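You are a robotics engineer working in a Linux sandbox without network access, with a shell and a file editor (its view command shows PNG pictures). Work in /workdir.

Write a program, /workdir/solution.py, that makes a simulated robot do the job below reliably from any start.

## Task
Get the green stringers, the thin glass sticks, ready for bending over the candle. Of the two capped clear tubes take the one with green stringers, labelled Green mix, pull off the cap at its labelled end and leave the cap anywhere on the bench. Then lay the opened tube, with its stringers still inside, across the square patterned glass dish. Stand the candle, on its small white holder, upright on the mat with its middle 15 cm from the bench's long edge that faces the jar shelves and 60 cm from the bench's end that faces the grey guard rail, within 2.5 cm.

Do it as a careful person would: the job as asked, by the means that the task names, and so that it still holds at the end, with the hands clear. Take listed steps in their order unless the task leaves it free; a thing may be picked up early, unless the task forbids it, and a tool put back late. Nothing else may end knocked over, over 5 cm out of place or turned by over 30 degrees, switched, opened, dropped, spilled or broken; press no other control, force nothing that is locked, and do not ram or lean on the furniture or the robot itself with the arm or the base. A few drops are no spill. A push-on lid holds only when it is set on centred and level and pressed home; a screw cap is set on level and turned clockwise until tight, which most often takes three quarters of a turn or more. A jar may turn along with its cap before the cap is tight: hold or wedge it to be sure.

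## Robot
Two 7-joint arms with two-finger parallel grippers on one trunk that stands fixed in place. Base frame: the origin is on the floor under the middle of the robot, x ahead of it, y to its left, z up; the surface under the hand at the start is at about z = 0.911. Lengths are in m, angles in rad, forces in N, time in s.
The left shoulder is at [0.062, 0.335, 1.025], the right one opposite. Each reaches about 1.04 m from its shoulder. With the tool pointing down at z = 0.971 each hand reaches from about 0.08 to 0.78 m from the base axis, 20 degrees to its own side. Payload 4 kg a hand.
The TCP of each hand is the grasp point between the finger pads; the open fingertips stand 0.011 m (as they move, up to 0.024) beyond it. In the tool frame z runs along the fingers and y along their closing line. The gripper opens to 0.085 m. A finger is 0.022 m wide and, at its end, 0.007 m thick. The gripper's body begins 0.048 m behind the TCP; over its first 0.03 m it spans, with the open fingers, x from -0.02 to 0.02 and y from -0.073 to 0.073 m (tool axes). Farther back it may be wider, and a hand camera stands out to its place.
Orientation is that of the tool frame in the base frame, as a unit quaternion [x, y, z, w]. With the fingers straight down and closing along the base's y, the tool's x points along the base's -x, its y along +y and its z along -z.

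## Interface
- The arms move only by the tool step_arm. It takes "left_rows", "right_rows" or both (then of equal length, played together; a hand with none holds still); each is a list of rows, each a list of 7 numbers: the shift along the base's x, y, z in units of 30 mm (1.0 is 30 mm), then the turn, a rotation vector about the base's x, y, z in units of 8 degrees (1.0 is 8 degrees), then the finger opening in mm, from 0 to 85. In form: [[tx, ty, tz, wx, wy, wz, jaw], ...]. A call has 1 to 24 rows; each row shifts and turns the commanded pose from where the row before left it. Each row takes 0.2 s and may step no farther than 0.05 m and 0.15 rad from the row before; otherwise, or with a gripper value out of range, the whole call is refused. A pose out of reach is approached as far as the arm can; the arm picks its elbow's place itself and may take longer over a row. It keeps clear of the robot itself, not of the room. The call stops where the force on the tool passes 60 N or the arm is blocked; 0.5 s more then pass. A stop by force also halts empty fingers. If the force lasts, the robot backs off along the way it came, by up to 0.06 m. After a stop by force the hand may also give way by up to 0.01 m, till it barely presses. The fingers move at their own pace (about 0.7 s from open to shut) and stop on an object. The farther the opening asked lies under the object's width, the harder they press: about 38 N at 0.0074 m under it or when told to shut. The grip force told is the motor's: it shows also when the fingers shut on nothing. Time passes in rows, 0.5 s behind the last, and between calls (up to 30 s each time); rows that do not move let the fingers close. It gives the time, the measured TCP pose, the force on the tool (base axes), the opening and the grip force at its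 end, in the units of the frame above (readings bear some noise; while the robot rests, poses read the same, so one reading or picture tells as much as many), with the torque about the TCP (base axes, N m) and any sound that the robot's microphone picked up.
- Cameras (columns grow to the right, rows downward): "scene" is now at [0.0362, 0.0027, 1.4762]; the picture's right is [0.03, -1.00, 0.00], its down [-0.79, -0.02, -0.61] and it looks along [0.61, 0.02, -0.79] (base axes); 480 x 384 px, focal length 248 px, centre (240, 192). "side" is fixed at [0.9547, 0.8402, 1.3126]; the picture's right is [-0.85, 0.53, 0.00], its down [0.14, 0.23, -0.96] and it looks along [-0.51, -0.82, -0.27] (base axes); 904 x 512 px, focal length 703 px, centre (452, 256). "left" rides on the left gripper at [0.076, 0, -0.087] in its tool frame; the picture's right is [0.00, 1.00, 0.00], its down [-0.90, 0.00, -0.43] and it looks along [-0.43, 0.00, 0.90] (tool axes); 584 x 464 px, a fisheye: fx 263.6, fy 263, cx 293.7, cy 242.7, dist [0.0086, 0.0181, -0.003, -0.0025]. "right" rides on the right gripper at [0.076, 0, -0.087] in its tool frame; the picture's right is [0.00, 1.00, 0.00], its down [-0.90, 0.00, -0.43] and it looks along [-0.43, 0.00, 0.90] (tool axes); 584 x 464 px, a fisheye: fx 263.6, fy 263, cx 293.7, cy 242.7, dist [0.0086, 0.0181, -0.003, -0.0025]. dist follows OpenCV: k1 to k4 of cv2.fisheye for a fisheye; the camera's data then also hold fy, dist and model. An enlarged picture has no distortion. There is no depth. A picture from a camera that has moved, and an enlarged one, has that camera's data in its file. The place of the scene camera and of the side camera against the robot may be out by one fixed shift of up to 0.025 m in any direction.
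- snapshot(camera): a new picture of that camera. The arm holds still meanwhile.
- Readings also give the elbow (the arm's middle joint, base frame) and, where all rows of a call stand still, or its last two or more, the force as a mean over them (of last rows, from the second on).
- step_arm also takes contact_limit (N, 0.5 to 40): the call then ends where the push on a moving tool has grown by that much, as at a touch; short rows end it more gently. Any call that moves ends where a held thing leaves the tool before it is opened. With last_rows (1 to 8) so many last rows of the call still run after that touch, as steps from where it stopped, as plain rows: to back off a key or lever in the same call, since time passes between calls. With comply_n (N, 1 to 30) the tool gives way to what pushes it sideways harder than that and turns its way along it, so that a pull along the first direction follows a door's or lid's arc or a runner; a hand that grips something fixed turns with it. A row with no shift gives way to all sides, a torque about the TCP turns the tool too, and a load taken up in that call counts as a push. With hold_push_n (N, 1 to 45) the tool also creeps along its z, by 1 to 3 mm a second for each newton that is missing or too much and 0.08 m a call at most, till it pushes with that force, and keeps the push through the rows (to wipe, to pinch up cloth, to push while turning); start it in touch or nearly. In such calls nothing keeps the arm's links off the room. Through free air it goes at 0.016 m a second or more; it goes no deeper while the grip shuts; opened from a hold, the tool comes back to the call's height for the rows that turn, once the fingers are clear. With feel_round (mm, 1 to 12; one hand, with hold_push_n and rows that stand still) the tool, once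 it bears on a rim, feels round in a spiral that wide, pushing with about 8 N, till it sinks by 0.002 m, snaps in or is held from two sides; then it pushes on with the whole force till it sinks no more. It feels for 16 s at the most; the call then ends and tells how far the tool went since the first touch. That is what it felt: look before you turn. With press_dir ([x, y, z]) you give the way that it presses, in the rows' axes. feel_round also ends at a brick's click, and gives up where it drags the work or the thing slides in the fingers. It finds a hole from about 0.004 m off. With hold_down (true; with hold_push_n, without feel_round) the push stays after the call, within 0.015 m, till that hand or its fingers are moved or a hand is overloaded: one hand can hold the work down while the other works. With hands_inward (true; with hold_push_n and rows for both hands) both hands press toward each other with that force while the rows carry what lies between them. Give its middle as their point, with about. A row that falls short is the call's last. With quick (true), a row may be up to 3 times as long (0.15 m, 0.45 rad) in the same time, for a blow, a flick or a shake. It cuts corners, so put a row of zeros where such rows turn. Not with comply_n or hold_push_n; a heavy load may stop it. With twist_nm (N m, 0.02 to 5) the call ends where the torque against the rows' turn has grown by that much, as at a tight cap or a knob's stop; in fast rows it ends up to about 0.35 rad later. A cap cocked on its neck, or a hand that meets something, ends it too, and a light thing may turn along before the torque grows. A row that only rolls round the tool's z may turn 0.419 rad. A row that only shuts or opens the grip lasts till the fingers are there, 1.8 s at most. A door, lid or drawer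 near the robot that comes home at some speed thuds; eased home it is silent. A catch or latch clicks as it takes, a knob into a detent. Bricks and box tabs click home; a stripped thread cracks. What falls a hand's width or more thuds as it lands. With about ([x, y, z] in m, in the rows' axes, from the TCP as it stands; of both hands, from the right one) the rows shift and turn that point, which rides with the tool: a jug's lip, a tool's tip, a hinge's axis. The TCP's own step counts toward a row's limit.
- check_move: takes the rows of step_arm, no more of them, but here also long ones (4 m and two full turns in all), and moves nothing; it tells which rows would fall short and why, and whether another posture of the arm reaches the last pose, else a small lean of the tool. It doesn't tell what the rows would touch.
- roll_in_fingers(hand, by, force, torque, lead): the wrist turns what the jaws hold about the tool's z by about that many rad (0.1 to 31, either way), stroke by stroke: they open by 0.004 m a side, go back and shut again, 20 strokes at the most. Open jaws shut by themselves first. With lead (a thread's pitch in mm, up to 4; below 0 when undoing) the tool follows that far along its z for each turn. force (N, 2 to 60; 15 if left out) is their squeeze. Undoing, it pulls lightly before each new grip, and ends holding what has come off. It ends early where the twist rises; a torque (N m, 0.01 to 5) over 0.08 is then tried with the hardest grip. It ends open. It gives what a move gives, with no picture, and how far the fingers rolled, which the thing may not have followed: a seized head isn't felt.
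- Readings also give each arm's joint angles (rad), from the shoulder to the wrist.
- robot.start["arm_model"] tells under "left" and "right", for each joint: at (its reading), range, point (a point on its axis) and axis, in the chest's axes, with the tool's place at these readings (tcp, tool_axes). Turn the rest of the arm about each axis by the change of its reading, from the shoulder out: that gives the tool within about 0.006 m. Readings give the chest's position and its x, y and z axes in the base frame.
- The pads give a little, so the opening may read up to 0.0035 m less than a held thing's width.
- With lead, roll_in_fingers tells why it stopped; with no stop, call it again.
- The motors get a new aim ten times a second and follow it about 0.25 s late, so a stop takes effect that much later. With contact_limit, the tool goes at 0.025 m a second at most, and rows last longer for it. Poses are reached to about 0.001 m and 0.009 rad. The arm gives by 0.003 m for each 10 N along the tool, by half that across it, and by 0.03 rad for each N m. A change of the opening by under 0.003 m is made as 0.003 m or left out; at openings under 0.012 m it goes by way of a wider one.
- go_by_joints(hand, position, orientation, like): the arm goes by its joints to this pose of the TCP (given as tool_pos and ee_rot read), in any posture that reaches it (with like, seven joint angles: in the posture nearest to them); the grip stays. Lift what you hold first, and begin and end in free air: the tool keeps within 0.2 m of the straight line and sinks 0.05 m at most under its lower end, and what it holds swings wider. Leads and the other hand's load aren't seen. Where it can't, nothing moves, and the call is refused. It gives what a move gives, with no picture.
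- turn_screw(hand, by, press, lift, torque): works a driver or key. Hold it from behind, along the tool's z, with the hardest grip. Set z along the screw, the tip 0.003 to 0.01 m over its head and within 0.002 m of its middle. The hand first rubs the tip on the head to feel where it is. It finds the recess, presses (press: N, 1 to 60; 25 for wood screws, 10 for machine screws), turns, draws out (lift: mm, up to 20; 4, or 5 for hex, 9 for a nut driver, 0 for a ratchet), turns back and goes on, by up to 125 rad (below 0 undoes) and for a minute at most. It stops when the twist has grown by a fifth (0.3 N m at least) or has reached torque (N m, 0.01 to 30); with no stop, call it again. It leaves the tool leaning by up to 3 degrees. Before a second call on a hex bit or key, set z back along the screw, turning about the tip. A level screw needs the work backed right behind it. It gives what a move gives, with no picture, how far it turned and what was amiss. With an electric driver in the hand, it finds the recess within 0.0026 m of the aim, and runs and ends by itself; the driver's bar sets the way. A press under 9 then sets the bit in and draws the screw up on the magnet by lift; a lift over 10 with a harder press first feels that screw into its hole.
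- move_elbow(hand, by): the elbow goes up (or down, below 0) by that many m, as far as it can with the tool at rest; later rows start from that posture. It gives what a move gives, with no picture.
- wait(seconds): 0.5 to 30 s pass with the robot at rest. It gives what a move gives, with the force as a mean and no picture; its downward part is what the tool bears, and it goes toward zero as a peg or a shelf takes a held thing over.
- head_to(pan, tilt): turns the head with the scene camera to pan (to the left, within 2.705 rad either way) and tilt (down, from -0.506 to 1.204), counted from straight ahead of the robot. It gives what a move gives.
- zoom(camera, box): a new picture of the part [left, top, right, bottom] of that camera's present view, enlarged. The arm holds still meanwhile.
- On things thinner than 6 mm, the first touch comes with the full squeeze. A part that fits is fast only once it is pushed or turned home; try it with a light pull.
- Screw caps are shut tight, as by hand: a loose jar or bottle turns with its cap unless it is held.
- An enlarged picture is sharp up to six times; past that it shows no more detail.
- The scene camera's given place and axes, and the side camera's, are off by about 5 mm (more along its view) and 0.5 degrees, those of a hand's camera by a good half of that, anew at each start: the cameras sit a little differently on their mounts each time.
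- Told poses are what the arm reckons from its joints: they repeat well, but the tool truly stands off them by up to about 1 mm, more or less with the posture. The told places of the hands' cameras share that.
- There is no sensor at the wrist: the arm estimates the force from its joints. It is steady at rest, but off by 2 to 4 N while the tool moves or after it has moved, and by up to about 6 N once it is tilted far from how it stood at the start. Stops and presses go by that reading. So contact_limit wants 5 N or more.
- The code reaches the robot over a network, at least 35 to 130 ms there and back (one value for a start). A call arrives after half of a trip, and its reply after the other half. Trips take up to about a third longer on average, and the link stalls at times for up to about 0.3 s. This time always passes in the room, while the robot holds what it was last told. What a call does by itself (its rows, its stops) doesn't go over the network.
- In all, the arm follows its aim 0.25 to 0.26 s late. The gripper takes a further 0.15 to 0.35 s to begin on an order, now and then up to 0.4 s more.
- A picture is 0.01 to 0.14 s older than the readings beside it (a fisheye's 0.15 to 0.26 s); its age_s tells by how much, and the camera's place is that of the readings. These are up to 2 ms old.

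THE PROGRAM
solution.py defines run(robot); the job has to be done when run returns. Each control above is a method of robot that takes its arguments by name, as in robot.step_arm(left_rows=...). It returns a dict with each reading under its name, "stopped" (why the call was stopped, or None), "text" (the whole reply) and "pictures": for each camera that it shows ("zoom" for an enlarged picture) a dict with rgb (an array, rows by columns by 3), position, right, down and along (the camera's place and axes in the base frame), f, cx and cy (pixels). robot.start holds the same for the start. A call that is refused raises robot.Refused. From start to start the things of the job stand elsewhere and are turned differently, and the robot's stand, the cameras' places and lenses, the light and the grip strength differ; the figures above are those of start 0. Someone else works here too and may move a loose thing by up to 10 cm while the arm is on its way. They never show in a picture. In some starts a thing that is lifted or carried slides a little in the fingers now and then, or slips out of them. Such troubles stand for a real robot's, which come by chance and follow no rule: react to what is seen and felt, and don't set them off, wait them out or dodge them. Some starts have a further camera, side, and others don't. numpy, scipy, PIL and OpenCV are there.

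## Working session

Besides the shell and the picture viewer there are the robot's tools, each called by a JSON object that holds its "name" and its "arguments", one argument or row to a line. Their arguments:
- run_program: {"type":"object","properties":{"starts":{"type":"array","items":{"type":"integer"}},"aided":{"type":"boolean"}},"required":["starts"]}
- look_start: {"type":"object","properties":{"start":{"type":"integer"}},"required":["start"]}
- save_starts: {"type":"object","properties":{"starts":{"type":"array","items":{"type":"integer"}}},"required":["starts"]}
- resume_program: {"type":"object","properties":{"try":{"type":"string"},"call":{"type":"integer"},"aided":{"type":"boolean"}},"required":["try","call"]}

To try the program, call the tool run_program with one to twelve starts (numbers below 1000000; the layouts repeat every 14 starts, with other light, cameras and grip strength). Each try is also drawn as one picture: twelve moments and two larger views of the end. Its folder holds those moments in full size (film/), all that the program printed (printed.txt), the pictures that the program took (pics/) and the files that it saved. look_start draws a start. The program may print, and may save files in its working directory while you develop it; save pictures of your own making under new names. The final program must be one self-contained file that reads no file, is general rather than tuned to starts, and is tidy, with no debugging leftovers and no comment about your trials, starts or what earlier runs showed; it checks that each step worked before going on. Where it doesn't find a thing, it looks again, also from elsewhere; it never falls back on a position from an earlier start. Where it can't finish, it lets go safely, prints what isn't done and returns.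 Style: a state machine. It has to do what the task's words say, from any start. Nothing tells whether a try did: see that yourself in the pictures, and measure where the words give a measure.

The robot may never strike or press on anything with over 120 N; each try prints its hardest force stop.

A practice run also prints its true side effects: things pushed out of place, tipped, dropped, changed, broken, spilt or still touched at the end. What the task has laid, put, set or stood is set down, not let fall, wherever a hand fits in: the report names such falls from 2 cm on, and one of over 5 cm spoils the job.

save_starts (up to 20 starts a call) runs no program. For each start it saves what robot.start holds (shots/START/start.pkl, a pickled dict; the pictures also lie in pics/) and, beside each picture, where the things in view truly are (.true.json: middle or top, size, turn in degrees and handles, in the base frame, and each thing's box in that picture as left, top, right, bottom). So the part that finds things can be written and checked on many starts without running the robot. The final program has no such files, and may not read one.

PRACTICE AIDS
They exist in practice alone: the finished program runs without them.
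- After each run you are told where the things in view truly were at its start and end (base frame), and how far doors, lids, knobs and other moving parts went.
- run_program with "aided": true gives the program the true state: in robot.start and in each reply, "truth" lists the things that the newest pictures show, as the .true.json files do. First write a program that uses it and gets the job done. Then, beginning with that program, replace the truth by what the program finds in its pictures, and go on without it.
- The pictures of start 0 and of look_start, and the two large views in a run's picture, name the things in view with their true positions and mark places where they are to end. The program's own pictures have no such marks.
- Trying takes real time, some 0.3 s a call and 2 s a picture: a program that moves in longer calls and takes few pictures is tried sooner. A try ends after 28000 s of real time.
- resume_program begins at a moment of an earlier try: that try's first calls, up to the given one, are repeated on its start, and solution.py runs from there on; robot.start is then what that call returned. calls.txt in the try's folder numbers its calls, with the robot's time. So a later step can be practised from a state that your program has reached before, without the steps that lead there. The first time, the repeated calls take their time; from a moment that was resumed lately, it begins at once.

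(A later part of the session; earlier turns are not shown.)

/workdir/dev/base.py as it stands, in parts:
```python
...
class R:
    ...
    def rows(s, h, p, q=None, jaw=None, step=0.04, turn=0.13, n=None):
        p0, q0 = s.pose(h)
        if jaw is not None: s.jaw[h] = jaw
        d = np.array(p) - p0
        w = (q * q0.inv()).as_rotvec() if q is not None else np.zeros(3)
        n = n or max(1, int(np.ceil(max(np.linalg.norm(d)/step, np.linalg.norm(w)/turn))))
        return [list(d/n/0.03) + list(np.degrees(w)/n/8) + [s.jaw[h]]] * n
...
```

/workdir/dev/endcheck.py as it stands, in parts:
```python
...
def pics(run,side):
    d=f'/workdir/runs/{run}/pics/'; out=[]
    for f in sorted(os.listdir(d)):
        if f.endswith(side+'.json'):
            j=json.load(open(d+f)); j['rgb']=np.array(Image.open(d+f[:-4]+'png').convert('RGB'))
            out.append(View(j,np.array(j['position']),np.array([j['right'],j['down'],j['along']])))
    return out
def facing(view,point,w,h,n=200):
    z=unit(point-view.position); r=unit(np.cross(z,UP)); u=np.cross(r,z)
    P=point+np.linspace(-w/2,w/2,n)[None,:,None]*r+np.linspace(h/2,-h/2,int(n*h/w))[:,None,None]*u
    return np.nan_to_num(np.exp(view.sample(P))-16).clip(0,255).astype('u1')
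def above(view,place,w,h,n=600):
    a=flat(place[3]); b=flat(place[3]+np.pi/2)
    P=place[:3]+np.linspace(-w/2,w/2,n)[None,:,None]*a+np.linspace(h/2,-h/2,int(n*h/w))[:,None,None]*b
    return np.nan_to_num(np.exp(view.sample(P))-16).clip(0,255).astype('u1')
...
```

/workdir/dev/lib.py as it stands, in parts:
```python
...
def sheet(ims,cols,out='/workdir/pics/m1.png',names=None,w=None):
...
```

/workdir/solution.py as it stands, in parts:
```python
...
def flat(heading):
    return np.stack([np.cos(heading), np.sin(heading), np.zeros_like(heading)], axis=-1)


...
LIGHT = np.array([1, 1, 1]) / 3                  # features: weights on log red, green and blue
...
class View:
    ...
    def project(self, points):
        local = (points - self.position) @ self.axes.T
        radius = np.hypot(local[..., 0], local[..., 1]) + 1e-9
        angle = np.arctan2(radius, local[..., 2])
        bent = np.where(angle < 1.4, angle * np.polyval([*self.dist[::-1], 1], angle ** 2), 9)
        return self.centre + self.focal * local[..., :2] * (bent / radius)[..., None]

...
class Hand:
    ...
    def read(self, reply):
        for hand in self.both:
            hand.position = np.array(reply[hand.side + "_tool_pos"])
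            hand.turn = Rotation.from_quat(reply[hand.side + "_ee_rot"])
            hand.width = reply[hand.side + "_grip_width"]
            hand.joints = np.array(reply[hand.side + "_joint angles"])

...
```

```bash
cd /workdir && cat > /tmp/c9.py <<'EOF'
exec(open('/workdir/dev/endcheck.py').read())
T={3010:((.55,.01),(.423,.027),(.447,.27),(.448,.269),90),3011:((.55,.01),(.426,.017),(.477,.306),(.478,.307),101),3012:((.5,-.04),(.371,-.024),(.424,.181),(.423,.181),103),
3013:((.5,.01),(.374,.023),(.372,.274),(.374,.274),73),3014:((.55,.01),(.426,.022),(.423,.284),(.426,.283),91),3015:((.5,.01),(.373,.028),(.478,.27),(.479,.27),91),
3016:((.5,.01),(.37,.028),(.437,.309),(.437,.308),91),3017:((.5,.06),(.375,.077),(.443,.38),(.444,.378),-15),3018:((.55,-.04),(.421,-.023),(.499,.271),(.502,.269),82),
3019:((.5,-.04),(.376,-.027),(.394,.222),(.394,.22),-39),3020:((.55,.01),(.425,.025),(.422,.205),(.421,.204),-45),3021:((.5,.01),(.372,.028),(.402,.252),(.403,.253),117),
3022:((.5,-.04),(.371,-.022),(.377,.258),(.375,.258),-49),3023:((.5,.01),(.374,.024),(.36,.266),(.361,.266),-18)}
A=[];B=[]
for n,(mat,post,dish,tube,h) in T.items():
    run=glob.glob(f'/workdir/runs/02[67]_start{n}')[0].split('/')[-1]
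    L=pics(run,'left'); low=min(range(len(L)),key=lambda k:L[k].position[2]); rows=[]
    for v in L[low:-3]:
        col=np.nanmean(v.colours[:,286:302]@LIGHT,axis=1)
        rows.append(20+int((-ndimage.gaussian_filter1d(np.nan_to_num(col,nan=np.nanmedian(col)),1.5,order=1)[20:220]).argmax()))
    print(n,'holder off %.0f mm'%(1000*np.linalg.norm(np.array(post)-mat-[-.12,.01])),'tube off %.0f mm'%(1000*np.linalg.norm(np.array(tube)-dish)),'label row while held',rows)
    A.append(facing(pics(run,'right')[-4],np.array([*post,0.965]),0.075,0.15,180))
    B.append(above(L[-2],np.array([*tube,0.934,radians(h-90)]),0.52,0.08,630))
v=L[low]; P=np.array([.458,-.226,.929]); a=flat(radians(-21.)); print('px per mm',np.linalg.norm(v.project(P+.107*a)-v.project(P+.108*a)))
sheet(A,7,'/workdir/pics/m1.png',list(T)); sheet(B,2,'/workdir/pics/m2.png',list(T))
a,b=Image.open('/workdir/pics/m1.png'),Image.open('/workdir/pics/m2.png'); M=Image.new('RGB',(1260,a.height+b.height)); M.paste(a,(0,0)); M.paste(b,(0,a.height)); M.save('/workdir/pics/m3.png')
EOF
python3 /tmp/c9.py 2>/dev/null; md5sum solution.py; for r in runs/026_* runs/027_*; do cmp $r/solution.py solution.py; cat $r/printed.txt; done | sort | uniq -c; grep -n "#" solution.py | grep -v -- "-----"
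```

```text
3010 holder off 10 mm tube off 1 mm label row while held [84, 84, 84, 84, 84, 85, 85, 85, 85]
3011 holder off 5 mm tube off 1 mm label row while held [78, 78, 78, 78, 78, 78, 78, 78, 78]
3012 holder off 11 mm tube off 1 mm label row while held [76, 76, 76, 76, 76, 76, 76, 76, 76]
3013 holder off 7 mm tube off 2 mm label row while held [75, 75, 75, 75, 75, 75, 75, 75, 75]
3014 holder off 4 mm tube off 3 mm label row while held [74, 74, 74, 74, 74, 74, 74, 74, 74]
3015 holder off 11 mm tube off 1 mm label row while held [81, 81, 81, 81, 81, 81, 81, 81, 81]
3016 holder off 13 mm tube off 1 mm label row while held [77, 77, 77, 77, 77, 77, 77, 77, 77]
3017 holder off 9 mm tube off 2 mm label row while held [73, 73, 73, 74, 74, 74, 76, 76, 76]
3018 holder off 11 mm tube off 4 mm label row while held [85, 85, 85, 86, 86, 86, 86, 86, 86]
3019 holder off 5 mm tube off 2 mm label row while held [73, 73, 75, 75, 75, 75, 75, 75]
3020 holder off 7 mm tube off 1 mm label row while held [73, 73, 73, 72, 72, 74, 74, 74]
3021 holder off 11 mm tube off 1 mm label row while held [73, 73, 73, 73, 73, 73, 73, 73, 73, 73]
3022 holder off 12 mm tube off 2 mm label row while held [64, 64, 64, 63, 63, 63, 63, 63]
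3023 holder off 7 mm tube off 1 mm label row while held [79, 80, 80, 79, 79, 79, 79, 79]
px per mm 1.6442817488406885
12a31188082fcf631b107ebe1dc65812  solution.py
     14 The job is done.
18:# The robot.
21:FAST, SLOW, CREEP = 0.038, 0.018, 0.0025         # travel per row
22:TOUCHES = 6, 12                                  # N
24:# The bench and the things on it.
27:BAND_AT, CAP_AT = 0.086, 0.222                   # label's green band and cap, from the tube's middle
31:# The job.
33:HIGH = BENCH + 0.21                              # a hand at this height is well over the flame
34:CARRY = BENCH + 0.05                             # height of the carried tube
37:HOLDER_APPROACH = [(0.2, 0.16, -0.06), (0.14, 0.11), (0.06, 0.03), (0.025, 0.005), (0, 0)]     # back, up, aside
40:# Where the hands look from: x, y, z, heading and lean in degrees. Each round ends where the hand then waits.
67:LIGHT = np.array([1, 1, 1]) / 3                  # features: weights on log red, green and blue
626:        self.hold = None                         # how far from its middle, how deep and at what lean the tube is held
698:            # Only the thin fingertips fit between the two tubes: they roll the green one clear first.
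```

View /workdir/pics/m3.png

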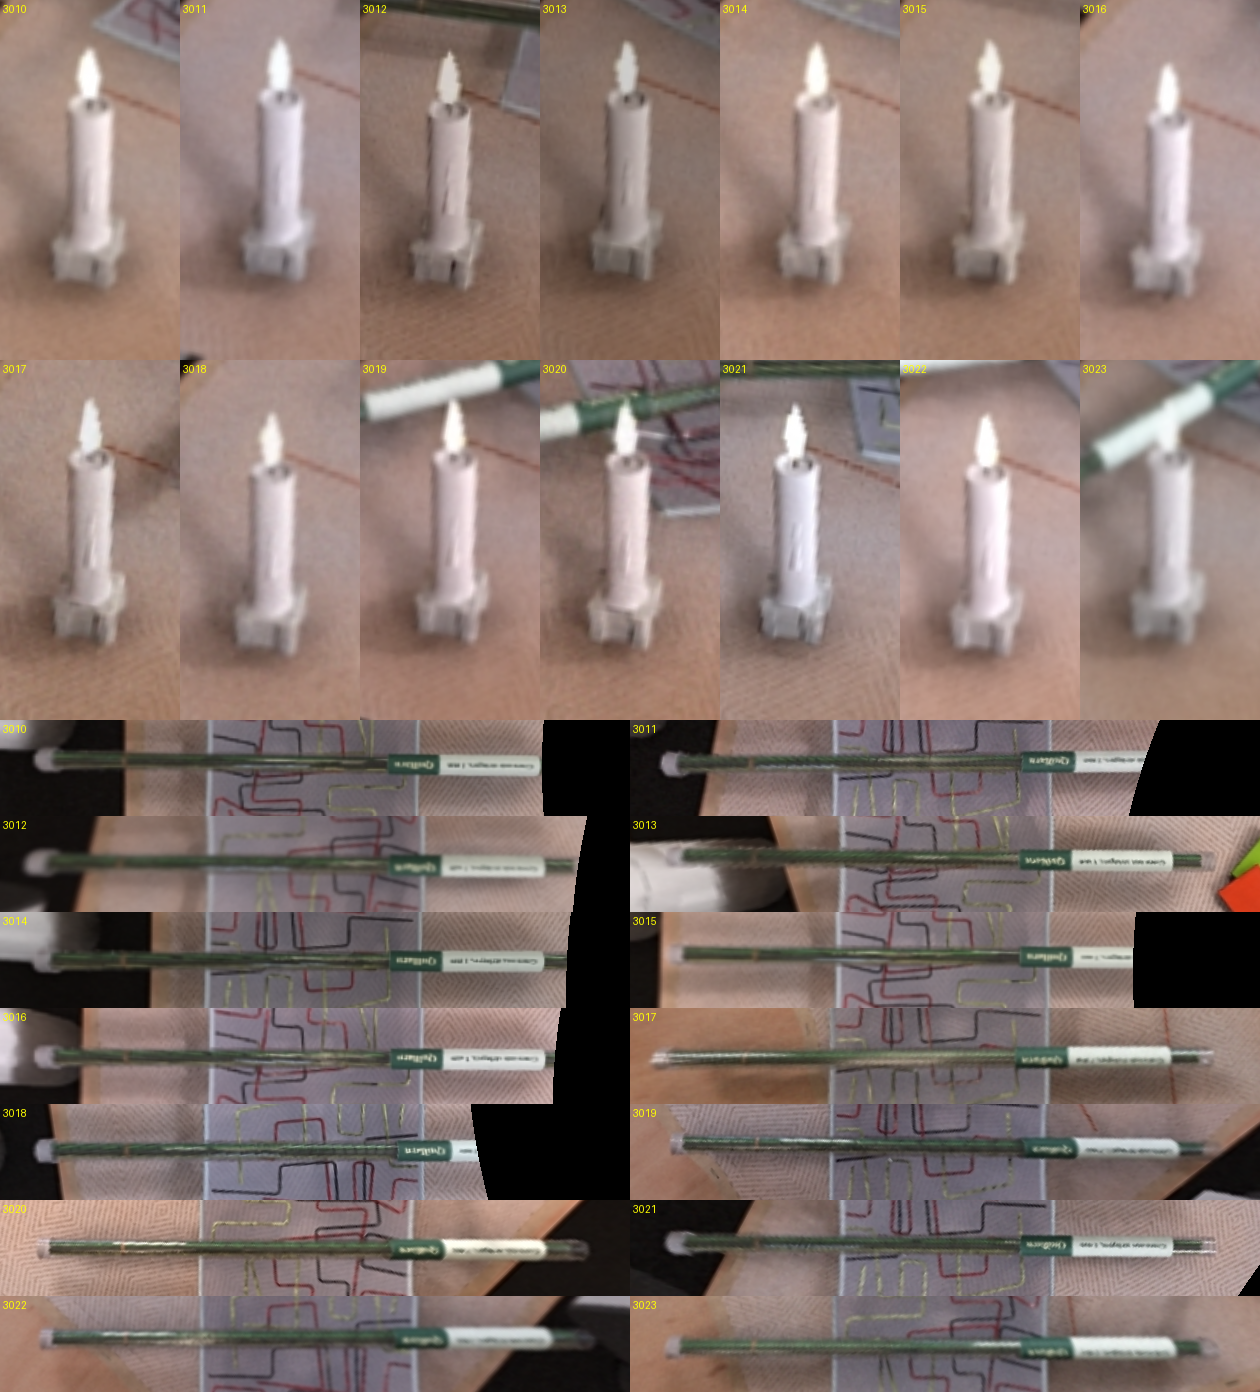

